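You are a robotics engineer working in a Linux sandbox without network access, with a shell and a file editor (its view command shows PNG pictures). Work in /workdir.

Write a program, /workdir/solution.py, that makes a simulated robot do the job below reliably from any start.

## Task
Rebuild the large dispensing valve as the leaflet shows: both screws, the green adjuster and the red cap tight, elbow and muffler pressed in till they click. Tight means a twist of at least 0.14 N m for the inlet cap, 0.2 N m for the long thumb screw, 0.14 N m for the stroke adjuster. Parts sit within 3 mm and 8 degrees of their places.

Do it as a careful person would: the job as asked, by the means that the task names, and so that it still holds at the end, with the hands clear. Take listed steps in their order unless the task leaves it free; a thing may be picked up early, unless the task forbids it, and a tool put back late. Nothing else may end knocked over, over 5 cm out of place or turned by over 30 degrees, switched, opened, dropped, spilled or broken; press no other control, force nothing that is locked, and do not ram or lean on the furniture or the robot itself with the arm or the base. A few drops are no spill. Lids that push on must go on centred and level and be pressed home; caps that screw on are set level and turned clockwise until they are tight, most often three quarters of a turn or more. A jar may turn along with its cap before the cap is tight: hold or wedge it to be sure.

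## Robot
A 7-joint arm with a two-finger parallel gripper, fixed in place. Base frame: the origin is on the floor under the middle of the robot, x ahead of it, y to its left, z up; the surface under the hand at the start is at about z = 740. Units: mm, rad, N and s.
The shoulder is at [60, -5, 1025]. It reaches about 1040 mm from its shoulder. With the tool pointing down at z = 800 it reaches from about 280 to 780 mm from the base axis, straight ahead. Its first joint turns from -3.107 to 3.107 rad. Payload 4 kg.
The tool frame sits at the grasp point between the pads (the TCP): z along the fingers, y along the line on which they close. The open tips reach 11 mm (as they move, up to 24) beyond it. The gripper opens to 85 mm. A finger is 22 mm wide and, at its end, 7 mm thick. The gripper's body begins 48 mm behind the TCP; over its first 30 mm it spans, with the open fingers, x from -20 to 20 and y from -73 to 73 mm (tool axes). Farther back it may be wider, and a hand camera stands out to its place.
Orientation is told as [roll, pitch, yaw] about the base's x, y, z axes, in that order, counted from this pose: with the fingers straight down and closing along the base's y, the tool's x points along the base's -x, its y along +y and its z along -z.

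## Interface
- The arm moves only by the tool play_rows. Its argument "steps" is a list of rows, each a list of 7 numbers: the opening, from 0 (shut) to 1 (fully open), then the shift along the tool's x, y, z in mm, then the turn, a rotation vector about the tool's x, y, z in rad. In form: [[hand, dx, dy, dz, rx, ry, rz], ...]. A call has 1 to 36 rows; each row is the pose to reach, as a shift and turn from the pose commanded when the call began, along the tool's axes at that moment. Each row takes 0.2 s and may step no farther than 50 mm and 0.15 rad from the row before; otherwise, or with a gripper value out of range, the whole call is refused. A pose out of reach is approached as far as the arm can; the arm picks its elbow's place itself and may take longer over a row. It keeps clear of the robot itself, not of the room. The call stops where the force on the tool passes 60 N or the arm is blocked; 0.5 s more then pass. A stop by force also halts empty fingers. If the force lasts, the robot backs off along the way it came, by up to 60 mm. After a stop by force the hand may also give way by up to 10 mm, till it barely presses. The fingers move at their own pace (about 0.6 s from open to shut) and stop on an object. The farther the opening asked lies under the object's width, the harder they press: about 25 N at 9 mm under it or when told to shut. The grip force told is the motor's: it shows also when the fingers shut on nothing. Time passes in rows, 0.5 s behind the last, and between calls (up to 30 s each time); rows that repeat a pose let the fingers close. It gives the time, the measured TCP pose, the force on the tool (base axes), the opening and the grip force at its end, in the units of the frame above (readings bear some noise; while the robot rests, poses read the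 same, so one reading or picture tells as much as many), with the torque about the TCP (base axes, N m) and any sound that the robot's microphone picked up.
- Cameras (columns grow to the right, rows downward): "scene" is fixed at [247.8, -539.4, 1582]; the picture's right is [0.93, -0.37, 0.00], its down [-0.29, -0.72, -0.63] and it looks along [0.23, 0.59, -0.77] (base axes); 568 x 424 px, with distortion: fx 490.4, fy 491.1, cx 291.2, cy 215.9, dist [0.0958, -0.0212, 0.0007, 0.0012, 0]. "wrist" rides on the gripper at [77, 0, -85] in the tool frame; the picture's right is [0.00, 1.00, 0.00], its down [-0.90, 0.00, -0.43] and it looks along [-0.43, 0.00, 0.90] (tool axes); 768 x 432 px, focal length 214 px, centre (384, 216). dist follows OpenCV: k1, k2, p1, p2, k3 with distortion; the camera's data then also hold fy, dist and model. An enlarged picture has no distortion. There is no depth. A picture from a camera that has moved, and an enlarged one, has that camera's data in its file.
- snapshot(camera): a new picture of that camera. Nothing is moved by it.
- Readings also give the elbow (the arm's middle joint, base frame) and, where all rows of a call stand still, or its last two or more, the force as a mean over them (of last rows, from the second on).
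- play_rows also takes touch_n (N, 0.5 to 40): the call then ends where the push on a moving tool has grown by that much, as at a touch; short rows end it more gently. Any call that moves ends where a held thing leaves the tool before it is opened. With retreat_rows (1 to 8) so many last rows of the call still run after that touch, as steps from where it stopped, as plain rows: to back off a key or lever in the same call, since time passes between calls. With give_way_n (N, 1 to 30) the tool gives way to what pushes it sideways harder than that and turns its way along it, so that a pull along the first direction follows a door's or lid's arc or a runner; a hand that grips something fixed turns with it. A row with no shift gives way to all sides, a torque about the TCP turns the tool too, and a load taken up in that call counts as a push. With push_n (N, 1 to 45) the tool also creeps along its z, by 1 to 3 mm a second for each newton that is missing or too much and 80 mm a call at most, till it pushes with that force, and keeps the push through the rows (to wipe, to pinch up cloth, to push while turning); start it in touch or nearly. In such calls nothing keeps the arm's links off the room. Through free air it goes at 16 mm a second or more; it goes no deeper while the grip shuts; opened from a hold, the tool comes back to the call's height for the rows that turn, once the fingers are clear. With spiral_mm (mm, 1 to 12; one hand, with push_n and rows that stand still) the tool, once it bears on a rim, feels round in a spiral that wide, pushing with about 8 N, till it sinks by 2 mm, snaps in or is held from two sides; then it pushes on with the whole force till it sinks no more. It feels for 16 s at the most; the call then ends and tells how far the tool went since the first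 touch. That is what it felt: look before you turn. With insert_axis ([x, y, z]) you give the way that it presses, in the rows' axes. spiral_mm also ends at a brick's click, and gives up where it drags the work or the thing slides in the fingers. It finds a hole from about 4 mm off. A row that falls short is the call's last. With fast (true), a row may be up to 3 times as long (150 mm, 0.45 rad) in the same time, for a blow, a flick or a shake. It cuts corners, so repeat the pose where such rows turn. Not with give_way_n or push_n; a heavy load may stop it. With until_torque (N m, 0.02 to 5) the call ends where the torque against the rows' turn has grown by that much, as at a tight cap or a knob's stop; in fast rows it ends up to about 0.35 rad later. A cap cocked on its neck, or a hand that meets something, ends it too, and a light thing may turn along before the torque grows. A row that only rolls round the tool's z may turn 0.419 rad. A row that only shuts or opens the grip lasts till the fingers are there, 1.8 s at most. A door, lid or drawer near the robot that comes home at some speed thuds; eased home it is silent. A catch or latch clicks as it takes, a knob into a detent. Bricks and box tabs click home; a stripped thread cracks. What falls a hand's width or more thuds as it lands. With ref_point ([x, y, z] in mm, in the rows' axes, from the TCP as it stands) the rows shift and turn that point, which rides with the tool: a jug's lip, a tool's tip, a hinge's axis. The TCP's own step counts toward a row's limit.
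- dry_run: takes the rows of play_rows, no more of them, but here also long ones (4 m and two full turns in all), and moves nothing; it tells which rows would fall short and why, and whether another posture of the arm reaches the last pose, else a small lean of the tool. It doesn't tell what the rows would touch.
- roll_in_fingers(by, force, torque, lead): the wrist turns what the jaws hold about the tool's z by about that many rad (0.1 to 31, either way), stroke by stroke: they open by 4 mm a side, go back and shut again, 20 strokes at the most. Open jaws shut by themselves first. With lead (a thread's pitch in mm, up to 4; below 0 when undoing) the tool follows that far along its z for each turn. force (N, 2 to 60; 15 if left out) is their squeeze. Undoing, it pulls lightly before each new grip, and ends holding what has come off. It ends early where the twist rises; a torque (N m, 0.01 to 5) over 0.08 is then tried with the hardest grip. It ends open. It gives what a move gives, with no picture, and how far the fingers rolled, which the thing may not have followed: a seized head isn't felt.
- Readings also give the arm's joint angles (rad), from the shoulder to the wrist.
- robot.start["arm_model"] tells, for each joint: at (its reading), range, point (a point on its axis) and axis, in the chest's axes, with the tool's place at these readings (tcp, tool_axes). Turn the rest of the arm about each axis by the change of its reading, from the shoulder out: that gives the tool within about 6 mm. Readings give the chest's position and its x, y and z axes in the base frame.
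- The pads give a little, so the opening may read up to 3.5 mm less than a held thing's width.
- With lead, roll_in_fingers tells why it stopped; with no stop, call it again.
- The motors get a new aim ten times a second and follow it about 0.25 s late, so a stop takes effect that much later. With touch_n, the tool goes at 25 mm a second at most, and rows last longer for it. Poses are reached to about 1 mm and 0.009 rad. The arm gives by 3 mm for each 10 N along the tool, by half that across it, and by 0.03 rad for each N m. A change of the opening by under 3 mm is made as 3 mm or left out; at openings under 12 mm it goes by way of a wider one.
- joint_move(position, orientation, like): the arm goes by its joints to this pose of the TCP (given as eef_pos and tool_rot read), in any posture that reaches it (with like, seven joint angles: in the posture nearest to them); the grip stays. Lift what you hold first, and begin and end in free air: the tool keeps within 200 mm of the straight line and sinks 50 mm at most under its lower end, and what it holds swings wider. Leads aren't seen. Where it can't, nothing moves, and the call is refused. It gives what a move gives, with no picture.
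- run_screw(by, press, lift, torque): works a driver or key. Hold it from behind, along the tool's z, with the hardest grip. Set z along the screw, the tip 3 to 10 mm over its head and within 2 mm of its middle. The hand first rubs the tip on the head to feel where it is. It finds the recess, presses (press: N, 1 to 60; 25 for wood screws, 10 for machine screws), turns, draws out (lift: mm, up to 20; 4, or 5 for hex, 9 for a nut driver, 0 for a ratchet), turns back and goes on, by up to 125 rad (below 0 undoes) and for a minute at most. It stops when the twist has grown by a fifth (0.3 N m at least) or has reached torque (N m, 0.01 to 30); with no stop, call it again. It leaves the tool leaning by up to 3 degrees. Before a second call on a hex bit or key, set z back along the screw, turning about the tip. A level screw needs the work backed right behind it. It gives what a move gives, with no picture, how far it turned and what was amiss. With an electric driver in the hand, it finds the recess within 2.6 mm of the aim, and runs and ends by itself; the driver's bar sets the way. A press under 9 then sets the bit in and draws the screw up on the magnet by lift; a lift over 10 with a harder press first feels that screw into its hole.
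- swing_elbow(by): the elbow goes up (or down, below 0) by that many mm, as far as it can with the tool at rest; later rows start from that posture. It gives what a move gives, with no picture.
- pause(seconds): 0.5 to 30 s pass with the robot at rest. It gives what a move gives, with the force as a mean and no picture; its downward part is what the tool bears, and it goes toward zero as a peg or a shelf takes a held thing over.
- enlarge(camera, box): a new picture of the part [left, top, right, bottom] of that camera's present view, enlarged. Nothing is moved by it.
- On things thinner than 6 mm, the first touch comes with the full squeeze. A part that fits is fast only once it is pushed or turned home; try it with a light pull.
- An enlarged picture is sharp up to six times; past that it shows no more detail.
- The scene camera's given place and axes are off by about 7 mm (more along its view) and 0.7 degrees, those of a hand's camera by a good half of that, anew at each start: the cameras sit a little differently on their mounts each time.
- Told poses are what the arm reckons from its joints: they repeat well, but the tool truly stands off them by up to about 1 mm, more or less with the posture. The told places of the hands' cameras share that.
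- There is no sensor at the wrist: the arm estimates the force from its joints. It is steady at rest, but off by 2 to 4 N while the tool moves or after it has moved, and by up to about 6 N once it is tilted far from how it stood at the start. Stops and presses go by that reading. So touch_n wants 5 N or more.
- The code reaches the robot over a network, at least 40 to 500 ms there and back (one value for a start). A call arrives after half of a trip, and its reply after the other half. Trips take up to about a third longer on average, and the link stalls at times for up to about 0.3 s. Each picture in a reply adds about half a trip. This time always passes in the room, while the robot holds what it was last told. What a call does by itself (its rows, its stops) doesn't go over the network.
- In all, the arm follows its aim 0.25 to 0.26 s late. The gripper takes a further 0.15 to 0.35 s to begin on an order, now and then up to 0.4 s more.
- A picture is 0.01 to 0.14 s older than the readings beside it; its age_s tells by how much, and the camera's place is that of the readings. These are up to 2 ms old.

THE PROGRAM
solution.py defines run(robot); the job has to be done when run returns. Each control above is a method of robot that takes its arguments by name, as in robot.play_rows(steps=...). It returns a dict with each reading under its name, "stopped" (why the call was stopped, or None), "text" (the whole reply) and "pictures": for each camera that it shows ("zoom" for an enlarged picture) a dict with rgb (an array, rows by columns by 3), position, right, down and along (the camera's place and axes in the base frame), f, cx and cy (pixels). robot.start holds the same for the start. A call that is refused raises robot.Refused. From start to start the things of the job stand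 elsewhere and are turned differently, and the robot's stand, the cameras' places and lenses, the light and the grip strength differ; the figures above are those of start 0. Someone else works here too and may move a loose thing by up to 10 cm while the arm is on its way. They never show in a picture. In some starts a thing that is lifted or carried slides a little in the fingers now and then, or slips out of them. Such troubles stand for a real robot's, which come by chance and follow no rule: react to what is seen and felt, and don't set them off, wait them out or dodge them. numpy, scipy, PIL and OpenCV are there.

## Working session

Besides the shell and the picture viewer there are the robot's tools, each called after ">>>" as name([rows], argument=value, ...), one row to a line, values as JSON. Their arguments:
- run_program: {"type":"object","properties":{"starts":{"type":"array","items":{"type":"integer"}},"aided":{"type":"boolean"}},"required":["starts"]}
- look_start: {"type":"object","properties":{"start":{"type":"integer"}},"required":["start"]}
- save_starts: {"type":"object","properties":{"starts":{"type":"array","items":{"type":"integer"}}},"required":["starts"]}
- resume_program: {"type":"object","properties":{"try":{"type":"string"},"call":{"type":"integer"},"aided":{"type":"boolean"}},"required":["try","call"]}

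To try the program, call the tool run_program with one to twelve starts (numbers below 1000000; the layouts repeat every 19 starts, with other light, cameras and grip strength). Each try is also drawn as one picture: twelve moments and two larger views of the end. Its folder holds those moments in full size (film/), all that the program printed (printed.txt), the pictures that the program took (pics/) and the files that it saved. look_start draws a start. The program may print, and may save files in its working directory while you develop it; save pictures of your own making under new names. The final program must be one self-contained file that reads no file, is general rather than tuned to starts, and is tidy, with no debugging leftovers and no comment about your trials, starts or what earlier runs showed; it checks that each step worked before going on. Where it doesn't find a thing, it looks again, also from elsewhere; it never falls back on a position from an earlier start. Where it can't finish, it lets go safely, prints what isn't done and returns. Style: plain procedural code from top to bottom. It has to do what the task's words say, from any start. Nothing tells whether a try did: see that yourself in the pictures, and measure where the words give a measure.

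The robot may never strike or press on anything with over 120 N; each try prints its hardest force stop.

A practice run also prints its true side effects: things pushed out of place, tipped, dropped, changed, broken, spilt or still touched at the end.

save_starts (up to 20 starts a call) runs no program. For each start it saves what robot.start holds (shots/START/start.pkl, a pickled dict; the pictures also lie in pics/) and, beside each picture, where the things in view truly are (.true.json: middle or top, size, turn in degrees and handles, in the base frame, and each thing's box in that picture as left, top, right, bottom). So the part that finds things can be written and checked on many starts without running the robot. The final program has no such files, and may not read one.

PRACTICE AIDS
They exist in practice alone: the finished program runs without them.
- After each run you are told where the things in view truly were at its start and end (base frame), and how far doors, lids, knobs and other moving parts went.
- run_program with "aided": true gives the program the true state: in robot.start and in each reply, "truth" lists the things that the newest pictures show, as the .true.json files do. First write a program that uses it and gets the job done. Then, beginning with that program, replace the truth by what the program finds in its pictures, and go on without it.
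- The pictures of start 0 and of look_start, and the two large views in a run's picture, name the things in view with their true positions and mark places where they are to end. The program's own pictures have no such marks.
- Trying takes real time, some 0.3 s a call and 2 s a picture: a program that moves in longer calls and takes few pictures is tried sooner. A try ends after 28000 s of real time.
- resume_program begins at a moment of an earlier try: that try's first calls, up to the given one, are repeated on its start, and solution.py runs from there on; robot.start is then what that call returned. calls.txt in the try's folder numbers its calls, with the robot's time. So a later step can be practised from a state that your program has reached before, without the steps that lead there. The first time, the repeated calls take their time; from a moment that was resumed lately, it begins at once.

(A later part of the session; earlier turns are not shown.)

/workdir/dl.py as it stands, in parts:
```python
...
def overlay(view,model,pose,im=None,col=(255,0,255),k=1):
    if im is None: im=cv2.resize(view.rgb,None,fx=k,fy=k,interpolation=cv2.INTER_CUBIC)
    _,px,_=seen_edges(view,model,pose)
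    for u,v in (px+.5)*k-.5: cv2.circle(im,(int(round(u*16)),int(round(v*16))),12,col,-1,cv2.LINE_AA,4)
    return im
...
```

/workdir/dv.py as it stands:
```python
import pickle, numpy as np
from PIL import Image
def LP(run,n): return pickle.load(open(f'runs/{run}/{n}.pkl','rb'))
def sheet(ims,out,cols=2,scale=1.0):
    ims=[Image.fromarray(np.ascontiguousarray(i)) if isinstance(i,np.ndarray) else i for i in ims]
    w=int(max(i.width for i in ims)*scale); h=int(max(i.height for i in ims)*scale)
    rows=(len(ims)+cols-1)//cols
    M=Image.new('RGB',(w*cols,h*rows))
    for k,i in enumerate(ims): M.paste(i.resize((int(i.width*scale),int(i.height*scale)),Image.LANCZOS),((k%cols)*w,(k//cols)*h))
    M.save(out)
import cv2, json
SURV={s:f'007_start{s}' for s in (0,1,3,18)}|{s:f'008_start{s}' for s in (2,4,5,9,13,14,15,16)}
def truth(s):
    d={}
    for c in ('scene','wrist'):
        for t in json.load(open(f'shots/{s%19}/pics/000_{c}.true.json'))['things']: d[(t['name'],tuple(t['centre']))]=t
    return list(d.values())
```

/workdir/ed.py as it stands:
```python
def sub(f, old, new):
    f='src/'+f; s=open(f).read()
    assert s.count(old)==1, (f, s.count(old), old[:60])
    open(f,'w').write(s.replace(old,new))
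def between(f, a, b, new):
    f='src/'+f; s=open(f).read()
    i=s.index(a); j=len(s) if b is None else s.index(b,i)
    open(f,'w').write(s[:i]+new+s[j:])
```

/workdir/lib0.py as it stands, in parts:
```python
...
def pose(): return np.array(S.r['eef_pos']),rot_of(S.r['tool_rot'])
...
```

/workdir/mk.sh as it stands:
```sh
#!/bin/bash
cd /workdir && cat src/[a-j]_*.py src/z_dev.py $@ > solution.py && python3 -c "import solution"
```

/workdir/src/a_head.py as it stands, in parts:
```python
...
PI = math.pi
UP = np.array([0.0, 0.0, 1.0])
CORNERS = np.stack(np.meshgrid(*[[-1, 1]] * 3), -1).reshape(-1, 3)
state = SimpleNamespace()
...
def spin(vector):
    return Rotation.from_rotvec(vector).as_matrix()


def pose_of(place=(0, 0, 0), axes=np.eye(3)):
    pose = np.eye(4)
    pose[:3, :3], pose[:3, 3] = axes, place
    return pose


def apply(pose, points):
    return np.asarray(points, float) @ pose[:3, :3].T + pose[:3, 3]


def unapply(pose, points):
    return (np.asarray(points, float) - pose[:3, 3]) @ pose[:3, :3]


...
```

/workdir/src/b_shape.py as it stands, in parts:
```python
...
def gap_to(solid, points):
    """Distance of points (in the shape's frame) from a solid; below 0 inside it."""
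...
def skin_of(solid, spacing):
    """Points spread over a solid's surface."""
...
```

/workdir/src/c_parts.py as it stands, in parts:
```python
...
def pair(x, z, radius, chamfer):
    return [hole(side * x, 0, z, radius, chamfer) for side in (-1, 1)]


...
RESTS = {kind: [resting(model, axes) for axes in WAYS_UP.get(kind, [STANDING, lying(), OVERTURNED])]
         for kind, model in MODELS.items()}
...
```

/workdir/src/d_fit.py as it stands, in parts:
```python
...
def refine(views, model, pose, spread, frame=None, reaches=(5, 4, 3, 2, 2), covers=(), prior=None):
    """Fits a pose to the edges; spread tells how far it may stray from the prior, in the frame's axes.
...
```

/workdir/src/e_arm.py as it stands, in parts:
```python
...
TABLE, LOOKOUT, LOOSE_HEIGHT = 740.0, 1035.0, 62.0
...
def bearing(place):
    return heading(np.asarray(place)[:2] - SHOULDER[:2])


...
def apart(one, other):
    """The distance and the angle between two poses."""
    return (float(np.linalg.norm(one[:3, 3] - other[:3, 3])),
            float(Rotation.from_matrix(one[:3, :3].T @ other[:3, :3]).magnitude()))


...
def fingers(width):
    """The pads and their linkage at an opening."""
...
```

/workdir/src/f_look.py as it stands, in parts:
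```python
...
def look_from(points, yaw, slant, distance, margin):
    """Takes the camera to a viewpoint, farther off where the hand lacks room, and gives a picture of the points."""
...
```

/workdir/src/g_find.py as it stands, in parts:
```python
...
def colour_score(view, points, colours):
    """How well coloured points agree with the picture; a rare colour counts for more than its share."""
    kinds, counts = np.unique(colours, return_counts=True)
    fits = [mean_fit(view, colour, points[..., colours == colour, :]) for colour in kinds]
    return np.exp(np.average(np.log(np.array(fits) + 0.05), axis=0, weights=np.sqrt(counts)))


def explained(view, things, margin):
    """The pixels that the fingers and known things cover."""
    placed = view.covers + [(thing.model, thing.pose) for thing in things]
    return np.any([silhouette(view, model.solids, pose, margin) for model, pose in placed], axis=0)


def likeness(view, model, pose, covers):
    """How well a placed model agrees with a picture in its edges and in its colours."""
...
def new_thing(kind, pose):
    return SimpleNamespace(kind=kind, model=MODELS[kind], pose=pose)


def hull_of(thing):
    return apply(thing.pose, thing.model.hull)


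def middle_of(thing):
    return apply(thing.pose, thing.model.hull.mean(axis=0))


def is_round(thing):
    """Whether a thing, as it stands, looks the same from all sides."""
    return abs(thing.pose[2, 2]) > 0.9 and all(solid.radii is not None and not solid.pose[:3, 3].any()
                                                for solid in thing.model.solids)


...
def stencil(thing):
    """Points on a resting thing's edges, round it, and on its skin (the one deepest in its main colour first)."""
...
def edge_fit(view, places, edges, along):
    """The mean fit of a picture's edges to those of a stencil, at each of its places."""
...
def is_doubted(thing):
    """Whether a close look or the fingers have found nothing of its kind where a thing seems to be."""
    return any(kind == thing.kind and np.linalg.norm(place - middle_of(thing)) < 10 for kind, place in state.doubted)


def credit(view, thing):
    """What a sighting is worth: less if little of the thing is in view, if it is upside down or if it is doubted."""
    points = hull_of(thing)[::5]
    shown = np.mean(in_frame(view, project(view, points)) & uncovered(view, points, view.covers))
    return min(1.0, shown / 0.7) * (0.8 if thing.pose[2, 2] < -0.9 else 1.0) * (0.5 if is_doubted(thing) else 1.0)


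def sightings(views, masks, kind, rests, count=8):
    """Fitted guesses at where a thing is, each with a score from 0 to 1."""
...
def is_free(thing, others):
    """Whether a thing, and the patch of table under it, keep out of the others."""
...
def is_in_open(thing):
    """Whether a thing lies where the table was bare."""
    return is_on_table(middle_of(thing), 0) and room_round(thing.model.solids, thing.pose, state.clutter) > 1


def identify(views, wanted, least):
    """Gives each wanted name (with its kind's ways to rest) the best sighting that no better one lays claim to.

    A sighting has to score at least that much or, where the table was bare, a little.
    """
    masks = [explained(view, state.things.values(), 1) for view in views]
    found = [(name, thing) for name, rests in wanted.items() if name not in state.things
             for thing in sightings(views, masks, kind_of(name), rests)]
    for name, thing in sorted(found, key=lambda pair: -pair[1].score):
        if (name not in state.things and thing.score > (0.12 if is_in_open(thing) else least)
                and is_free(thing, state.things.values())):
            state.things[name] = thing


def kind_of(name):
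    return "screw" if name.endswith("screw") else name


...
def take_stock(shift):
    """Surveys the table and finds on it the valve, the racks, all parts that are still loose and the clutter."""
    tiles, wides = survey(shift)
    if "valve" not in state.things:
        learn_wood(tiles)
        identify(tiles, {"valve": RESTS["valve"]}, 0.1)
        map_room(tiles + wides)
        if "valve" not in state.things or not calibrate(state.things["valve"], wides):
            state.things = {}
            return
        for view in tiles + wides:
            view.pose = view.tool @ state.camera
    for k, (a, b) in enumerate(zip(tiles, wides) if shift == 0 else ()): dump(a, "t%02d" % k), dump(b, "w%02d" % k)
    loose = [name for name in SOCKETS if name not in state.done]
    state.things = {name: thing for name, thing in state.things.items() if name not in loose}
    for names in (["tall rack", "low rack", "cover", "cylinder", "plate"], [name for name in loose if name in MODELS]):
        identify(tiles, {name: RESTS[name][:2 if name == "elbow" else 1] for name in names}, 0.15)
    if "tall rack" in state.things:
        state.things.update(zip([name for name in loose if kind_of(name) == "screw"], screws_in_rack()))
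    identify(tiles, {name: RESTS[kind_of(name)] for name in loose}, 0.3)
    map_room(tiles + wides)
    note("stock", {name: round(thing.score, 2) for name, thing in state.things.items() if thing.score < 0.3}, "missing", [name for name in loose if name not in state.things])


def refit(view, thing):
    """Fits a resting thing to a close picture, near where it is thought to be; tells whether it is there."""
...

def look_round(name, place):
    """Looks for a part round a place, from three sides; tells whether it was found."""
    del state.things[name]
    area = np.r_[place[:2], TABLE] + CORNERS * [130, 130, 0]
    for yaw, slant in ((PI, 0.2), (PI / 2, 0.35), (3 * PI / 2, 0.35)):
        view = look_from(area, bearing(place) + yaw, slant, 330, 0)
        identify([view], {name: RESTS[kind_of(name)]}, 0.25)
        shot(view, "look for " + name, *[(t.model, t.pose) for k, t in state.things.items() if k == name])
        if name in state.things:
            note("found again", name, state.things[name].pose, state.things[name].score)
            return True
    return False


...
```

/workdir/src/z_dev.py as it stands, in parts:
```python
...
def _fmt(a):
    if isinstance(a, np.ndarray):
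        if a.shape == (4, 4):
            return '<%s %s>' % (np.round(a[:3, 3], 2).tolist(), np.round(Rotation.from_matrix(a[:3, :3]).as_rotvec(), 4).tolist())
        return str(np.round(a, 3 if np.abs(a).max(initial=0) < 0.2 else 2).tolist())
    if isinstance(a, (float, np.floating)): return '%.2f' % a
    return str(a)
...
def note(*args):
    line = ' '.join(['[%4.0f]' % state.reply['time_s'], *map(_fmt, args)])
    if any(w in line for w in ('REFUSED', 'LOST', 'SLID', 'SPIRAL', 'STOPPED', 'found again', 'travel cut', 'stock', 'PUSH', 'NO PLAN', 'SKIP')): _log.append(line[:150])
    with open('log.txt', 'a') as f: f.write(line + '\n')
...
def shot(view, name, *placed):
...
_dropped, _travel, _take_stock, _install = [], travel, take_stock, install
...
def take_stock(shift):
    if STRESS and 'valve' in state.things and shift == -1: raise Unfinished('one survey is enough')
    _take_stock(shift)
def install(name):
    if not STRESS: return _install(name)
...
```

```bash
cd /workdir && ./mk.sh && cat t_plan.py t_chain.py t_rooms.py dl.py ed.py
```

```text
from t_rooms import *
import time
def desc(plan,kind):
    g=plan.grasp; k=[h is g.hold for h in HOLDS[kind]].index(True)
    return 'h%d t%.2f o%.0f c%.1f'%(k,tilt_of(g.tool),g.opening-g.hold.width,g.cost)
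def aside(name,out,at):
    plan=plan_rest(name,obstacles(name))
    if plan: state.things[name].pose=plan.goal; out.append('ASIDE@%s %s(%s)'%(at,name,desc(plan,kind_of(name))))
    return bool(plan)
def whole(verbose=False):
    out=[]; state.done=[]
    hem=[n for n in SOCKETS if not plan_for(n,foreseen(n))]
    for name,place in SOCKETS.items():
        txt=''
        hem=[o for o in hem if o!=name and not aside(o,out,name)]
        for k in range(5):
            th=state.things[name]
            plan=plan_for(name,obstacles(name))
            if not plan:
                plan=plan_close(name); txt+=' CLOSE'
            if plan is None:
                if any(aside(o,out,name) for o in neighbours(name)): continue
                txt+=' NONE'; break
            d=desc(plan,th.kind)
            if plan.place is None: th.pose=plan.goal; txt+=' rest(%s)'%d
            elif plan.place is not place: th.pose=state.things[plan.place.host].pose@plan.spot; txt+=' rack(%s)'%d
            else:
                if plan.grasp.cost>1.6: txt+=' in(%s,%.2f)'%(d,tilt_of(plan.low))
                break
        th.pose=home_of(name); state.done.append(name)
        if txt: out.append(name+txt)
    return out
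if __name__=='__main__':
  for a in sys.argv[1].split(','):
    load_room(int(a)); t0=time.time(); out=whole()
    print(a,'%.0fs'%(time.time()-t0),'; '.join(out),flush=True)
from t_plan import *
load_room(int(sys.argv[1]))
names=list(SOCKETS)
for name in (sys.argv[2].split(',') if len(sys.argv)>2 else names):
    kind=kind_of(name)
    load_room(int(sys.argv[1])); state.done=names[:names.index(name)]
    for n in state.done: state.things[n].pose=home_of(n)
    spot=free_spots(obstacles(name),np.array([450,150,0]))[0]
    for k,rest in enumerate(RESTS[kind]):
        if k==0 and kind not in('screw',): continue
        for yaw in (0.4,2.0):
            th=state.things[name]; th.pose=pose_of(np.r_[spot,TABLE],spin(yaw*UP))@rest
            txt='';t0=time.time()
            for i in range(5):
                plan=plan_for(name,obstacles(name))
                if plan is None: txt+=' NONE'; break
                d=desc(plan,kind)
                if plan.place is None: th.pose=plan.goal; txt+=' rest(%s,%.2f -> up %.1f)'%(d,tilt_of(plan.low),plan.goal[2,2])
                elif plan.place is not SOCKETS[name]: th.pose=state.things[plan.place.host].pose@plan.spot; txt+=' rack(%s)'%d
                else: txt+=' in(%s,%.2f)'%(d,tilt_of(plan.low)); break
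            print(name,'up %.1f'%rest[2,2],yaw,txt,'%.0fs'%(time.time()-t0),flush=True)
from dl import *
RUNS={}
for r in sorted(glob.glob('runs/02[345]_start*')): RUNS[int(r.split('start')[1])%19]=r
def load_room(L):
    restore(sorted(glob.glob(RUNS[L]+'/ck_*.pkl'))[0]); state.failed=[]; state.held=None
    if os.path.exists('v/map_%d.pkl'%L): state.clutter,state.table_top=pickle.load(open('v/map_%d.pkl'%L,'rb'))
def draw(L,k=0.62):
    im=np.full((int(800*k),int(1100*k),3),235,np.uint8)
    P=lambda p:np.c_[(550-p[:,1])*k,(1000-p[:,0])*k].astype(int)
    for u,v in P(state.table_top): cv2.circle(im,(u,v),1,(215,215,190),-1)
    c=state.clutter[np.argsort(state.clutter[:,2])]
    for (u,v),z in zip(P(c),c[:,2]): cv2.circle(im,(u,v),1,(int(min(255,(z-740)*4)),120,int(max(0,255-(z-740)*4))),-1)
    for n,t in state.things.items():
        for u,v in P(hull_of(t)[::3]): cv2.circle(im,(u,v),0,(40,40,40),-1)
        u,v=P(middle_of(t)[None])[0]; cv2.putText(im,n[:4],(u+5,v-8),0,.35,(200,0,0),1,cv2.LINE_AA)
    cv2.putText(im,'L%d'%L,(5,20),0,.7,(0,0,0),2); return im
if __name__=='__main__':
    ims={}
    for L in range(19):
        load_room(L); T=true_things(L); bad=[]
        for n,t in state.things.items():
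            if t.kind in T:
                h=hull_of(t); mid=apply(t.pose,(t.model.hull.min(0)+t.model.hull.max(0))/2)
                d=min(np.linalg.norm(mid-x['centre']) for x in T[t.kind])
                if d>4: bad.append((n,round(d,1)))
        print(L,RUNS[L][5:],state.things['valve'].pose[:2,3].round(),'muffler',middle_of(state.things['muffler']).round(),bad,len(state.clutter))
        ims[L]=draw(L)
    sheet([ims[L] for L in range(19)],'v/a.png',4,.55)
import importlib, sys, glob
from dv import *
exec(open('solution.py').read(),globals())
state.reply={'time_s':0,'gripper_width':85}; state.held=None; state.failed=[]; state.doubted=[]; state.strayed_to=None; state.done=[]; note=shot=true_note=lambda *a:None
def LV(run,pat):
    f=sorted(glob.glob(f'runs/{run}/o*{pat}*.pkl'))[0]; d=pickle.load(open(f,'rb'))
    tool=d['tool']
    return SimpleNamespace(rgb=d['rgb'],pose=d['pose'],f=d['f'],centre=d['centre'],fields={},maps=None,covers=[(fingers(d['width']),tool)],tool=tool,placed=d['placed'])
def overlay(view,model,pose,im=None,col=(255,0,255),k=1):
    if im is None: im=cv2.resize(view.rgb,None,fx=k,fy=k,interpolation=cv2.INTER_CUBIC)
    _,px,_=seen_edges(view,model,pose)
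    for u,v in (px+.5)*k-.5: cv2.circle(im,(int(round(u*16)),int(round(v*16))),12,col,-1,cv2.LINE_AA,4)
    return im
def LD(run,tag,mount=None):
    d=pickle.load(open(f'runs/{run}/o_{tag}.pkl','rb'))
    tool=d['tool']
    return SimpleNamespace(rgb=d['rgb'],pose=d['pose'],f=d['f'],centre=d['centre'],fields={},maps=None,covers=[(fingers(d['width']),tool)],tool=tool)
def true_things(s):
    d={}
    for n in (s%19,s%19+19):
      for c in ('scene','wrist'):
        for t in json.load(open(f'shots/{n}/pics/000_{c}.true.json'))['things']:
            if t['name'] in NM:
                k=NM[t['name']]
                if k=='screw':
                    if all(np.linalg.norm(np.array(t['centre'])-x['centre'])>10 for x in d.get(k,[])): d.setdefault(k,[]).append(t)
                else: d[k]=[t]
    return d
def sub(f, old, new):
    f='src/'+f; s=open(f).read()
    assert s.count(old)==1, (f, s.count(old), old[:60])
    open(f,'w').write(s.replace(old,new))
def between(f, a, b, new):
    f='src/'+f; s=open(f).read()
    i=s.index(a); j=len(s) if b is None else s.index(b,i)
    open(f,'w').write(s[:i]+new+s[j:])
```

```bash
cd /workdir; export OMP_NUM_THREADS=1 OPENBLAS_NUM_THREADS=1; (timeout 560 python3 t_plan.py 0,1,2,3,4,5,6,7,8,9 > v/p1.txt 2>&1 &) ; timeout 560 python3 t_plan.py 10,11,12,13,14,15,16,17,18 > v/p2.txt 2>&1; sleep 20; cat v/p1.txt v/p2.txt
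```

```text
0 21s piston rest(h0 t0.00 o24 c0.5) in(h0 t-0.65 o10 c2.0,0.92); elbow rest(h0 t0.00 o24 c0.2); muffler rest(h0 t0.00 o24 c0.4)
1 37s packing rest(h0 t0.20 o24 c0.5); piston rest(h0 t0.00 o24 c0.3); spring rest(h0 t-0.20 o24 c0.9); elbow rest(h1 t0.00 o24 c0.6); muffler rest(h4 t0.00 o10 c1.9)
2 39s cylinder rest(h1 t0.00 o24 c0.8); piston rest(h1 t0.00 o24 c0.5); spring rest(h0 t-0.20 o24 c0.9)
3 18s buffer ring rest(h0 t0.20 o24 c0.4); piston rest(h2 t0.00 o16 c1.3) in(h0 t0.65 o10 c2.1,-0.92); muffler rest(h1 t0.00 o24 c0.4)
4 57s cap in(h0 t0.00 o7 c1.6,0.00); packing rest(h0 t0.50 o24 c0.7); buffer ring rest(h0 t-0.35 o24 c0.8); piston rest(h0 t0.00 o24 c0.3); elbow in(h0 t0.92 o24 c1.6,-0.65); muffler rest(h0 t0.00 o16 c0.8)
5 22s plate rest(h1 t0.20 o24 c0.7); piston rest(h2 t0.00 o24 c0.8); adjuster rest(h0 t0.00 o24 c0.2); elbow rest(h1 t0.00 o24 c0.8)
6 21s piston rest(h0 t0.00 o24 c0.3) in(h0 t0.65 o10 c2.2,-0.92); cover rest(h1 t0.00 o24 c0.5); elbow rest(h0 t0.00 o24 c0.3) in(h0 t-0.65 o7 c2.3,0.92); muffler rest(h0 t0.00 o24 c0.3)
10 21s lantern ring rest(h0 t0.20 o24 c0.4); spring rest(h0 t-0.20 o24 c0.7); adjuster rest(h1 t0.00 o24 c0.7); elbow in(h0 t0.65 o10 c1.7,-0.92)
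11 47s strainer rest(h0 t0.50 o24 c1.0); piston rest(h0 t0.00 o24 c0.3); spring rest(h0 t0.20 o24 c0.4); adjuster rest(h1 t0.00 o24 c0.4); elbow rest(h1 t0.00 o24 c0.6)
12 26s packing in(h0 t0.00 o7 c1.9,0.00); muffler rest(h0 t0.00 o24 c0.3)
13 28s cup rest(h0 t-0.20 o24 c0.7); adjuster rest(h1 t-0.20 o24 c0.7); muffler rest(h0 t0.00 o24 c0.2)
14 42s plate in(h0 t0.00 o7 c2.7,-0.00); piston rest(h0 t0.00 o24 c0.6); cup rest(h0 t-0.20 o24 c0.7); adjuster rest(h0 t0.00 o16 c0.8); elbow rest(h0 t-0.35 o24 c1.2)
15 37s seat rest(h0 t0.20 o24 c0.5); packing rest(h0 t0.80 o24 c1.5); plate CLOSE rest(h3 t0.50 o1 c3.4); piston rest(h1 t0.00 o24 c0.9); elbow rest(h1 t-0.65 o24 c1.4)
16 15s piston rest(h1 t0.50 o24 c1.0) in(h0 t0.92 o7 c4.3,-0.94); adjuster rest(h0 t0.35 o24 c0.7); elbow rest(h0 t0.35 o24 c0.6); muffler rest(h2 t0.80 o24 c1.5)
17 16s piston rest(h0 t0.00 o24 c0.3); elbow rest(h1 t0.00 o24 c0.6); muffler rest(h0 t0.00 o24 c0.4)
18 18s adjuster rest(h1 t0.00 o24 c0.5); elbow rest(h0 t0.00 o24 c0.3) rack(h0 t-0.65 o24 c1.1); muffler rest(h1 t0.50 o24 c1.3)
```

```bash
cd /workdir && sleep 30; cat v/p1.txt | tail -4; export OMP_NUM_THREADS=1 OPENBLAS_NUM_THREADS=1; (timeout 500 python3 t_chain.py 12 > v/c1.txt 2>&1 &) ; timeout 500 python3 t_chain.py 1 > v/c2.txt 2>&1; sleep 10; cat v/c1.txt; echo; cat v/c2.txt
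```

```text
5 22s plate rest(h1 t0.20 o24 c0.7); piston rest(h2 t0.00 o24 c0.8); adjuster rest(h0 t0.00 o24 c0.2); elbow rest(h1 t0.00 o24 c0.8)
6 21s piston rest(h0 t0.00 o24 c0.3) in(h0 t0.65 o10 c2.2,-0.92); cover rest(h1 t0.00 o24 c0.5); elbow rest(h0 t0.00 o24 c0.3) in(h0 t-0.65 o7 c2.3,0.92); muffler rest(h0 t0.00 o24 c0.3)
7 65s cylinder rest(h1 t0.00 o7 c1.4); piston rest(h0 t0.00 o24 c0.4); cup rest(h0 t-0.50 o10 c1.6); adjuster rest(h1 t-0.20 o24 c0.8); muffler in(h0 t0.65 o10 c1.8,-0.92)
8 17s piston rest(h0 t-0.20 o16 c1.1) in(h0 t-0.65 o10 c1.7,0.92); elbow rest(h2 t-0.50 o24 c1.4)
strainer up 0.0 0.4  rest(h0 t-0.50 o24 c0.8,0.93 -> up 1.0) in(h0 t0.00 o24 c0.3,-0.00) 2s
strainer up 0.0 2.0  rest(h0 t-0.65 o24 c1.0,0.78 -> up 1.0) in(h0 t0.00 o24 c0.2,-0.00) 2s
strainer up -1.0 0.4  rest(h0 t-0.50 o24 c0.8,0.66 -> up 0.0) rest(h0 t0.00 o24 c0.3,0.00 -> up 0.0) rest(h0 t-0.50 o24 c0.7,0.93 -> up 1.0) in(h0 t0.00 o24 c0.2,-0.00) 16s
strainer up -1.0 2.0  rest(h0 t-0.50 o24 c0.8,0.66 -> up 0.0) rest(h0 t0.00 o24 c0.3,0.00 -> up 0.0) rest(h0 t-0.50 o24 c0.7,0.93 -> up 1.0) in(h0 t0.00 o24 c0.2,0.00) 9s
cap up 0.0 0.4  rest(h0 t-0.50 o24 c0.8,0.77 -> up 1.0) in(h0 t0.00 o24 c0.3,-0.00) 1s
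cap up 0.0 2.0  rest(h0 t-0.65 o24 c1.0,0.62 -> up 1.0) in(h0 t0.00 o24 c0.3,-0.00) 1s
cap up -1.0 0.4  rest(h0 t-0.50 o24 c0.8,0.76 -> up 0.0) rest(h0 t-0.35 o24 c0.9,0.92 -> up 1.0) rest(h0 t0.50 o24 c0.8,0.50 -> up 1.0) in(h0 t0.00 o24 c0.3,-0.00) 5s
cap up -1.0 2.0  rest(h0 t-0.50 o24 c0.8,0.76 -> up 0.0) rest(h0 t-0.35 o24 c0.9,0.92 -> up 1.0) rest(h0 t0.50 o24 c0.8,0.50 -> up 1.0) in(h0 t0.00 o24 c0.3,0.00) 4s
seat up 0.0 0.4  rest(h0 t-0.35 o24 c0.6,0.90 -> up 1.0) in(h0 t0.00 o24 c0.2,-0.00) 2s
seat up 0.0 2.0  rest(h0 t0.80 o24 c1.2,-0.45 -> up 1.0) in(h0 t0.00 o24 c0.2,0.00) 2s
seat up -1.0 0.4  rest(h0 t0.80 o24 c1.1,-0.52 -> up 0.0) rest(h0 t0.00 o24 c0.2,0.00 -> up 0.0) rest(h0 t0.50 o24 c0.8,-0.75 -> up 1.0) in(h0 t0.00 o24 c0.2,-0.00) 13s
seat up -1.0 2.0  rest(h0 t0.80 o24 c1.1,-0.52 -> up 0.0) rest(h0 t0.00 o24 c0.2,0.00 -> up 0.0) rest(h0 t0.50 o24 c0.8,-0.75 -> up 1.0) in(h0 t0.00 o24 c0.2,-0.00) 13s
lantern ring up 0.0 0.4  rest(h0 t-0.65 o24 c0.9,0.56 -> up 1.0) in(h0 t0.00 o24 c0.2,-0.00) 1s
lantern ring up 0.0 2.0  rest(h0 t0.50 o24 c0.8,-0.71 -> up 1.0) in(h0 t0.00 o24 c0.2,0.00) 1s
packing up 0.0 0.4  rest(h0 t-0.65 o24 c0.9,0.52 -> up 1.0) in(h0 t0.00 o24 c0.2,-0.00) 1s
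packing up 0.0 2.0  rest(h0 t0.50 o24 c0.8,-0.67 -> up 1.0) in(h0 t0.00 o24 c0.2,0.00) 1s
buffer ring up 0.0 0.4  rest(h0 t-0.65 o24 c0.9,0.47 -> up 1.0) in(h0 t0.00 o24 c0.2,-0.00) 1s
buffer ring up 0.0 2.0  rest(h0 t-0.65 o24 c1.0,0.47 -> up 1.0) in(h0 t0.00 o24 c0.2,-0.00) 1s
piston up -0.3 0.4  rest(h0 t0.00 o24 c0.3,-0.00 -> up -0.3) in(h0 t0.92 o24 c1.3,-0.94) 2s
piston up -0.3 2.0  rest(h0 t0.00 o24 c0.3,0.00 -> up -0.3) in(h0 t0.92 o24 c1.3,-0.94) 2s
spring up 0.0 0.4  rest(h0 t-0.35 o24 c0.7,0.94 -> up 1.0) in(h0 t0.00 o24 c0.2,0.00) 1s
spring up 0.0 2.0  rest(h0 t-0.35 o24 c0.8,0.94 -> up 1.0) in(h0 t0.00 o24 c0.2,0.00) 1s
cup up 0.0 0.4  rest(h0 t-0.50 o24 c0.7,0.60 -> up 1.0) in(h0 t0.00 o24 c0.2,-0.00) 1s
cup up 0.0 2.0  rest(h0 t0.50 o24 c0.9,-0.60 -> up 1.0) in(h0 t0.00 o24 c0.2,0.00) 1s
cup up -1.0 0.4  rest(h0 t-0.50 o24 c0.7,0.93 -> up 0.0) rest(h0 t0.50 o24 c0.9,-0.60 -> up 1.0) in(h0 t0.00 o24 c0.2,-0.00) 5s
cup up -1.0 2.0  rest(h0 t-0.50 o24 c0.7,0.93 -> up 0.0) rest(h0 t0.50 o24 c0.9,-0.60 -> up 1.0) in(h0 t0.00 o24 c0.2,0.00) 4s
first screw up 0.1 0.4  rest(h1 t0.00 o24 c0.5,0.00 -> up 0.1) in(h0 t-0.50 o24 c0.7,0.98) 1s
first screw up 0.1 2.0  rest(h0 t0.00 o24 c0.3,-0.00 -> up 0.1) in(h0 t-0.65 o24 c1.1,0.83) 1s
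second screw up 0.1 0.4  rest(h1 t0.00 o24 c0.5,0.00 -> up 0.1) in(h0 t-0.50 o24 c0.7,0.98) 1s
second screw up 0.1 2.0  rest(h0 t0.00 o24 c0.3,-0.00 -> up 0.1) in(h0 t-0.65 o24 c1.1,0.83) 1s
adjuster up -1.0 0.4  rest(h0 t0.92 o24 c1.3,-0.68 -> up 0.2) rest(h0 t0.00 o24 c0.2,-0.00 -> up 0.2) in(h0 t0.50 o24 c0.8,-0.83) 9s
adjuster up -1.0 2.0  rest(h0 t0.92 o24 c1.3,-0.68 -> up 0.2) rest(h0 t0.00 o24 c0.2,-0.00 -> up 0.2) in(h0 t0.50 o24 c0.8,-0.83) 10s
elbow up 0.0 0.4  in(h0 t-0.65 o24 c0.9,0.92) 0s
elbow up 0.0 2.0  in(h0 t0.92 o24 c1.3,-0.65) 0s
muffler up -1.0 0.4  rest(h1 t-0.80 o24 c1.3,0.94 -> up 0.0) in(h0 t0.65 o24 c1.1,-0.92) 6s
muffler up -1.0 2.0  rest(h1 t-0.80 o24 c1.3,0.94 -> up 0.0) in(h0 t0.65 o24 c1.1,-0.92) 7s

strainer up 0.0 0.4  rest(h1 t-0.50 o24 c1.2,0.93 -> up 1.0) in(h0 t0.00 o24 c0.2,-0.00) 2s
strainer up 0.0 2.0  rest(h0 t0.00 o24 c0.4,0.00 -> up 0.0) rest(h0 t-0.50 o24 c0.7,0.93 -> up 1.0) in(h0 t0.00 o24 c0.3,0.00) 9s
strainer up -1.0 0.4  rest(h0 t-0.65 o24 c0.9,0.51 -> up 0.0) rest(h1 t0.00 o24 c0.6,0.00 -> up 0.0) rest(h0 t-0.50 o24 c0.7,0.93 -> up 1.0) in(h0 t0.00 o24 c0.3,0.00) 23s
strainer up -1.0 2.0  rest(h0 t-0.65 o24 c0.9,0.51 -> up 0.0) rest(h1 t0.00 o24 c0.6,0.00 -> up 0.0) rest(h0 t-0.50 o24 c0.7,0.93 -> up 1.0) in(h0 t0.00 o24 c0.3,-0.00) 15s
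cap up 0.0 0.4  rest(h0 t-0.35 o24 c0.7,0.92 -> up 1.0) in(h0 t0.00 o24 c0.3,0.00) 1s
cap up 0.0 2.0  rest(h0 t0.00 o24 c0.4,0.00 -> up 0.0) rest(h0 t-0.50 o24 c0.7,0.77 -> up 1.0) in(h0 t0.00 o24 c0.3,0.00) 4s
cap up -1.0 0.4  rest(h0 t-0.65 o24 c0.9,0.61 -> up 0.0) rest(h0 t0.00 o24 c0.5,0.00 -> up 0.0) rest(h0 t-0.50 o24 c0.7,0.77 -> up 1.0) in(h0 t0.00 o24 c0.3,-0.00) 13s
cap up -1.0 2.0  rest(h0 t-0.65 o24 c0.9,0.61 -> up 0.0) rest(h0 t0.00 o24 c0.5,0.00 -> up 0.0) rest(h0 t-0.50 o24 c0.7,0.77 -> up 1.0) in(h0 t0.00 o24 c0.3,-0.00) 13s
seat up 0.0 0.4  rest(h0 t-0.35 o24 c0.6,0.90 -> up 1.0) in(h0 t0.00 o24 c0.2,-0.00) 2s
seat up 0.0 2.0  rest(h0 t0.80 o24 c1.2,-0.45 -> up 1.0) in(h0 t0.00 o24 c0.2,0.00) 1s
seat up -1.0 0.4  rest(h0 t0.80 o24 c1.2,-0.52 -> up 0.0) rest(h0 t0.00 o24 c0.2,-0.00 -> up 0.0) rest(h0 t0.65 o24 c0.9,-0.60 -> up 1.0) in(h0 t0.00 o24 c0.2,-0.00) 11s
seat up -1.0 2.0  rest(h0 t0.80 o24 c1.2,-0.52 -> up 0.0) rest(h0 t0.00 o24 c0.2,0.00 -> up 0.0) rest(h0 t0.65 o24 c0.9,-0.60 -> up 1.0) in(h0 t0.00 o24 c0.2,0.00) 12s
lantern ring up 0.0 0.4  rest(h0 t-0.35 o24 c0.6,0.86 -> up 1.0) in(h0 t0.00 o24 c0.2,-0.00) 2s
lantern ring up 0.0 2.0  rest(h0 t0.65 o24 c1.0,-0.56 -> up 1.0) in(h0 t0.00 o24 c0.2,0.00) 1s
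packing up 0.0 0.4  rest(h0 t-0.35 o24 c0.6,0.82 -> up 1.0) in(h0 t0.00 o24 c0.2,-0.00) 2s
packing up 0.0 2.0  rest(h0 t0.65 o24 c1.0,-0.52 -> up 1.0) in(h0 t0.00 o24 c0.2,0.00) 1s
buffer ring up 0.0 0.4  rest(h0 t-0.20 o10 c1.3,0.92 -> up 1.0) in(h0 t0.00 o24 c0.3,0.00) 1s
buffer ring up 0.0 2.0  rest(h0 t0.50 o24 c0.8,-0.62 -> up 1.0) in(h0 t0.00 o24 c0.3,0.00) 1s
piston up -0.3 0.4  rest(h0 t0.00 o24 c0.5,0.00 -> up -0.3) in(h0 t0.92 o16 c1.8,-0.94) 2s
piston up -0.3 2.0  rest(h0 t0.00 o24 c0.3,0.00 -> up -0.3) in(h0 t0.92 o16 c1.8,-0.94) 1s
spring up 0.0 0.4  rest(h0 t0.00 o24 c0.4,0.00 -> up 0.0) rest(h0 t-0.50 o24 c0.9,0.79 -> up 1.0) in(h0 t0.00 o24 c0.3,0.00) 2s
spring up 0.0 2.0  rest(h0 t-0.50 o24 c0.9,0.79 -> up 1.0) in(h0 t0.00 o24 c0.3,0.00) 1s
cup up 0.0 0.4  rest(h0 t-0.65 o24 c0.9,0.45 -> up 1.0) in(h0 t0.00 o24 c0.2,-0.00) 1s
cup up 0.0 2.0  rest(h0 t-0.65 o24 c1.0,0.45 -> up 1.0) in(h0 t0.00 o24 c0.2,-0.00) 1s
cup up -1.0 0.4  rest(h0 t0.80 o24 c1.1,-0.63 -> up 0.0) rest(h0 t0.00 o24 c0.2,0.00 -> up 0.0) rest(h0 t0.50 o24 c0.8,-0.60 -> up 1.0) in(h0 t0.00 o24 c0.2,-0.00) 6s
cup up -1.0 2.0  rest(h0 t0.80 o24 c1.1,-0.63 -> up 0.0) rest(h0 t0.00 o24 c0.2,0.00 -> up 0.0) rest(h0 t0.50 o24 c0.8,-0.60 -> up 1.0) in(h0 t0.00 o24 c0.2,0.00) 6s
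first screw up 0.1 0.4  in(h0 t-0.50 o24 c0.8,0.98) 0s
first screw up 0.1 2.0  in(h0 t0.92 o24 c1.3,-0.56) 0s
second screw up 0.1 0.4  in(h0 t-0.50 o24 c0.8,0.98) 0s
second screw up 0.1 2.0  in(h0 t-0.65 o24 c1.0,0.83) 0s
adjuster up -1.0 0.4  rest(h0 t0.92 o24 c1.3,-0.68 -> up 0.2) rest(h0 t0.00 o24 c0.2,-0.00 -> up 0.2) in(h0 t0.50 o24 c0.8,-0.83) 7s
adjuster up -1.0 2.0  rest(h0 t0.92 o24 c1.3,-0.68 -> up 0.2) rest(h0 t0.00 o24 c0.2,0.00 -> up 0.2) in(h0 t0.50 o24 c0.8,-0.83) 6s
elbow up 0.0 0.4  in(h0 t-0.65 o24 c0.9,0.92) 0s
elbow up 0.0 2.0  in(h0 t0.92 o24 c1.3,-0.65) 0s
muffler up -1.0 0.4  rest(h1 t-0.80 o24 c1.3,0.94 -> up 0.0) in(h0 t0.65 o7 c2.5,-0.92) 7s
muffler up -1.0 2.0  rest(h1 t-0.80 o24 c1.3,0.94 -> up 0.0) in(h0 t0.65 o7 c2.4,-0.92) 7s
```

```bash
cd /workdir && cat > e1.py <<'EOF'
from ed import *
between('g_find.py', 'def identify(views', 'def kind_of', '''def is_likely(thing, least):
    """Whether a sighting on the table scores at least that much or, where the table was bare, a little."""
    return thing.score > (0.12 if is_in_open(thing) else least) and is_free(thing, state.things.values())


def identify(views, wanted, least):
    """Gives each wanted name (with its kind's ways to rest) the best likely sighting that no better one lays claim to."""
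    masks = [explained(view, state.things.values(), 1) for view in views]
    found = [(name, thing) for name, rests in wanted.items() if name not in state.things
             for thing in sightings(views, masks, kind_of(name), rests)]
    for name, thing in sorted(found, key=lambda pair: -pair[1].score):
        if name not in state.things and is_likely(thing, least):
            state.things[name] = thing


''')
sub('g_find.py', '''    """Surveys the table and finds on it the valve, the racks, all parts that are still loose and the clutter."""''',
 '''    """Finds the valve, the racks, all parts that are still loose and the clutter; gives the survey's pictures."""''')
sub('g_find.py', '''            state.things = {}
            return
''', '''            state.things = {}
            return tiles
''')
sub('g_find.py', '''if name not in state.things])

''', '''if name not in state.things])
    return tiles

''')
between('g_find.py', 'def look_round(', None, '''def confirm(name, guesses):
    """Takes for a part the first of some guesses that a close look bears out; tells whether there was one."""
    for thing in guesses:
        if refit(look_from(hull_of(thing), bearing(thing.pose[:3, 3]) + PI, 0.3, 220, 25), thing):
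            state.things[name] = thing
            note("found again", name, thing.pose, thing.score)
            return True
    return False


def on_table(views, kind):
    """The likely sightings of a thing on the table, but for those that have been doubted meanwhile."""
    masks = [explained(view, state.things.values(), 1) for view in views]
    likely = [thing for thing in sightings(views, masks, kind, RESTS[kind]) if is_likely(thing, 0.22)]
    note("on table", kind, [(np.round(middle_of(thing)).tolist(), round(thing.score, 2)) for thing in likely])
    return (thing for thing in likely[:4] if not is_doubted(thing) or thing.score > 0.2)


def gap_from(things, points):
    return np.min([gap_to(solid, unapply(thing.pose, points)) for thing in things for solid in thing.model.solids], axis=0)


def perched_guesses(views, kind, built):
    """The likeliest poses of a thing that rests on one of the open level tops of what is built so far."""
    tops = [apply(thing.pose, skin_of(solid, 2.5)) for thing in built for solid in thing.model.solids if solid.radii is None]
    tops, found = np.vstack([top[top[:, 2] > top[:, 2].max() - 0.3] for top in tops]), []
    for rest in RESTS[kind]:
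        marks = stencil(new_thing(kind, rest))
        places = tops[gap_from(built, tops + 8 * UP) > 5][:, None]
        for turn in [np.eye(3)] if is_round(new_thing(kind, rest)) else spin(np.arange(32)[:, None] * PI / 16 * UP):
            scores = np.mean([np.maximum(edge_fit(view, places, marks.edges @ turn.T, marks.along @ turn.T), 0) ** 2
                              * colour_score(view, places + marks.points @ turn.T, marks.colours) for view in views], axis=0)
            found += [(scores[k], new_thing(kind, pose_of(places[k, 0], turn) @ rest)) for k in np.argsort(-scores)[:40]]
    chosen = []
    for _, thing in sorted(found, key=lambda guess: -guess[0]):
        if len(chosen) < 12 and not any(np.linalg.norm(middle_of(other) - middle_of(thing)) < 6
                                        and apart(other.pose, thing.pose)[1] < 0.5 for other in chosen):
            if gap_from(built, hull_of(thing)[::5]).min() > -3.5:
                chosen.append(thing)
    return chosen


def perched(views, kind, built):
    """The likely sightings of a thing on top of what is built so far, where it may also lean."""
    covers = [(thing.model, thing.pose) for thing in built]
    found = perched_guesses(views, kind, built)
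    for thing in found:
        fits = []
        for spread in ((3, 3, 1e-3, 1e-5, 1e-5, 0.2), (3, 3, 3, 0.2, 0.2, 0.2)):
            thing.pose = refine(views, thing.model, thing.pose, spread, pose_of(middle_of(thing)), (7, 5, 4, 3, 2), covers)[0]
            scores = sorted(math.prod(likeness(view, thing.model, thing.pose, view.covers + covers)) for view in views)
            fits.append((np.mean(scores[-3:]) * (0.8 if fits else 1.0) * credit(views[0], thing), thing.pose))
        thing.score, thing.pose = max(fits, key=lambda fit: fit[0])
    note("perched", kind, [(np.round(middle_of(thing) - built[0].pose[:3, 3]).tolist(), round(thing.pose[2, 2], 2), round(thing.score, 2)) for thing in sorted(found, key=lambda thing: -thing.score)[:4]])
    return sorted((thing for thing in found if thing.score > 0.2), key=lambda thing: -thing.score)[:2]


def look_on_valve(name):
    """Looks for a part on the valve, from four sides; tells whether it was found."""
    built = [state.things[other] for other in ["valve"] + state.done]
    points = np.vstack([hull_of(thing) for thing in built])
    views = [look_from(points, eighths * PI / 4, 0.45, 280, 15) for eighths in (1, 3, 5, 7)]
    for view in views: shot(view, "valve " + name)
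    return confirm(name, perched(views, kind_of(name), built))


def look_round(name, place):
    """Looks for a part on the table round a place, from three sides; tells whether it was found."""
    area = np.r_[place[:2], TABLE] + CORNERS * [130, 130, 0]
    for yaw, slant in ((PI, 0.2), (PI / 2, 0.35), (3 * PI / 2, 0.35)):
        view = look_from(area, bearing(place) + yaw, slant, 330, 0)
        shot(view, "look for " + name)
        if confirm(name, on_table([view], kind_of(name))):
            return True
    return False


def look_for(name):
    """Finds a part again: where it last rested, round there or where it strayed to, on the valve, all over the table."""
    thing = state.things.pop(name, None)
    if thing:
        place, state.strayed_to = middle_of(thing) if state.strayed_to is None else state.strayed_to, None
        stayed = np.linalg.norm((place - middle_of(thing))[:2]) < 25 and not is_doubted(thing)
        if confirm(name, [thing] * bool(stayed)) or look_round(name, place) or look_on_valve(name):
            return True
    for shift in (1, -1):
        tiles = take_stock(shift)
        if confirm(name, [state.things.pop(name)] if name in state.things else []) or confirm(name, on_table(tiles, kind_of(name))):
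            return True
    return False
''')
sub('z_dev.py','    _take_stock(shift)\n','    return _take_stock(shift)\n')
EOF
PYTHONPATH=. python3 e1.py && ./mk.sh && ls runs/029_start96/*skip* runs/029_start107/*skip*; grep -h SKIP runs/029*/log.txt
```

```text
runs/029_start107/o037_skip_seat.jpg
runs/029_start107/o037_skip_seat.pkl
runs/029_start107/o038_skip_seat.jpg
runs/029_start107/o038_skip_seat.pkl
runs/029_start107/o039_skip_seat.jpg
runs/029_start107/o039_skip_seat.pkl
runs/029_start107/o054_skip_lantern_ring.jpg
runs/029_start107/o054_skip_lantern_ring.pkl
runs/029_start107/o055_skip_lantern_ring.jpg
runs/029_start107/o055_skip_lantern_ring.pkl
runs/029_start107/o056_skip_lantern_ring.jpg
runs/029_start107/o056_skip_lantern_ring.pkl
runs/029_start107/o075_skip_packing.jpg
runs/029_start107/o075_skip_packing.pkl
runs/029_start107/o076_skip_packing.jpg
runs/029_start107/o076_skip_packing.pkl
runs/029_start107/o077_skip_packing.jpg
runs/029_start107/o077_skip_packing.pkl
runs/029_start96/o025_skip_strainer.jpg
runs/029_start96/o025_skip_strainer.pkl
runs/029_start96/o026_skip_strainer.jpg
runs/029_start96/o026_skip_strainer.pkl
runs/029_start96/o027_skip_strainer.jpg
runs/029_start96/o027_skip_strainer.pkl
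runs/029_start96/o056_skip_seat.jpg
runs/029_start96/o056_skip_seat.pkl
runs/029_start96/o057_skip_seat.jpg
runs/029_start96/o057_skip_seat.pkl
runs/029_start96/o058_skip_seat.jpg
runs/029_start96/o058_skip_seat.pkl
runs/029_start96/o072_skip_lantern_ring.jpg
runs/029_start96/o072_skip_lantern_ring.pkl
runs/029_start96/o073_skip_lantern_ring.jpg
runs/029_start96/o073_skip_lantern_ring.pkl
runs/029_start96/o074_skip_lantern_ring.jpg
runs/029_start96/o074_skip_lantern_ring.pkl
runs/029_start96/o087_skip_packing.jpg
runs/029_start96/o087_skip_packing.pkl
runs/029_start96/o088_skip_packing.jpg
runs/029_start96/o088_skip_packing.pkl
runs/029_start96/o089_skip_packing.jpg
runs/029_start96/o089_skip_packing.pkl
[ 557] SKIP seat the seat can't be got into its place [([528.0, -216.0, 751.0], 90, 21.0)]
[ 770] SKIP lantern ring the lantern ring can't be got into its place [([441.0, 86.0, 751.0], 90, -168.0)]
[ 948] SKIP packing one survey is enough [([568.0, -70.0, 784.0], 0, -1.0)]
[ 411] SKIP strainer the strainer can't be got into its place [([755.0, -110.0, 747.0], 90, -144.0)]
[1076] SKIP seat one survey is enough [([509.0, 178.0, 821.0], 0, 178.0)]
[1269] SKIP lantern ring one survey is enough [([518.0, 130.0, 785.0], 0, -21.0)]
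[1461] SKIP packing one survey is enough [([518.0, 130.0, 799.0], 0, -163.0)]
```

```bash
cd /workdir && cat > t_perch.py <<'EOF'
from dl import *
import time
def note(*a): print(*[_fmt(x) for x in a])
def load(run,pat):
    views=[]
    for f in sorted(glob.glob(f'runs/{run}/o*{pat}*.pkl')):
        d=pickle.load(open(f,'rb'))
        views.append(SimpleNamespace(rgb=d['rgb'],pose=d['pose'],f=d['f'],centre=d['centre'],fields={},maps=None,covers=[(fingers(d['width']),d['tool'])],tool=d['tool'],d=d))
    return views
if __name__=='__main__':
    views=load('029_start96','skip_seat'); d=views[0].d
    state.things={k:new_thing(*v) for k,v in d['things'].items()}; state.wood=d['wood']
    built=[state.things[k] for k in ('valve','cap')]
    for kind in sys.argv[1].split(','):
        t0=time.time(); r=perched(views,kind,built); print(time.time()-t0)
        if kind=='seat': sheet([overlay(v,r[0].model,r[0].pose) for v in views],'v/a.png',3,.6)
EOF
python3 t_perch.py "seat,lantern ring,packing,spring,piston,muffler,screw"
```

```text
Traceback (most recent call last):
  File "/workdir/t_perch.py", line 15, in <module>
    t0=time.time(); r=perched(views,kind,built); print(time.time()-t0)
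                      ~~~~~~~^^^^^^^^^^^^^^^^^^
  File "<string>", line 1237, in perched
  File "<string>", line 1222, in perched_guesses
  File "<string>", line 985, in edge_fit
  File "<string>", line 955, in edges_near
TypeError: argument of type 'NoneType' is not iterable
```

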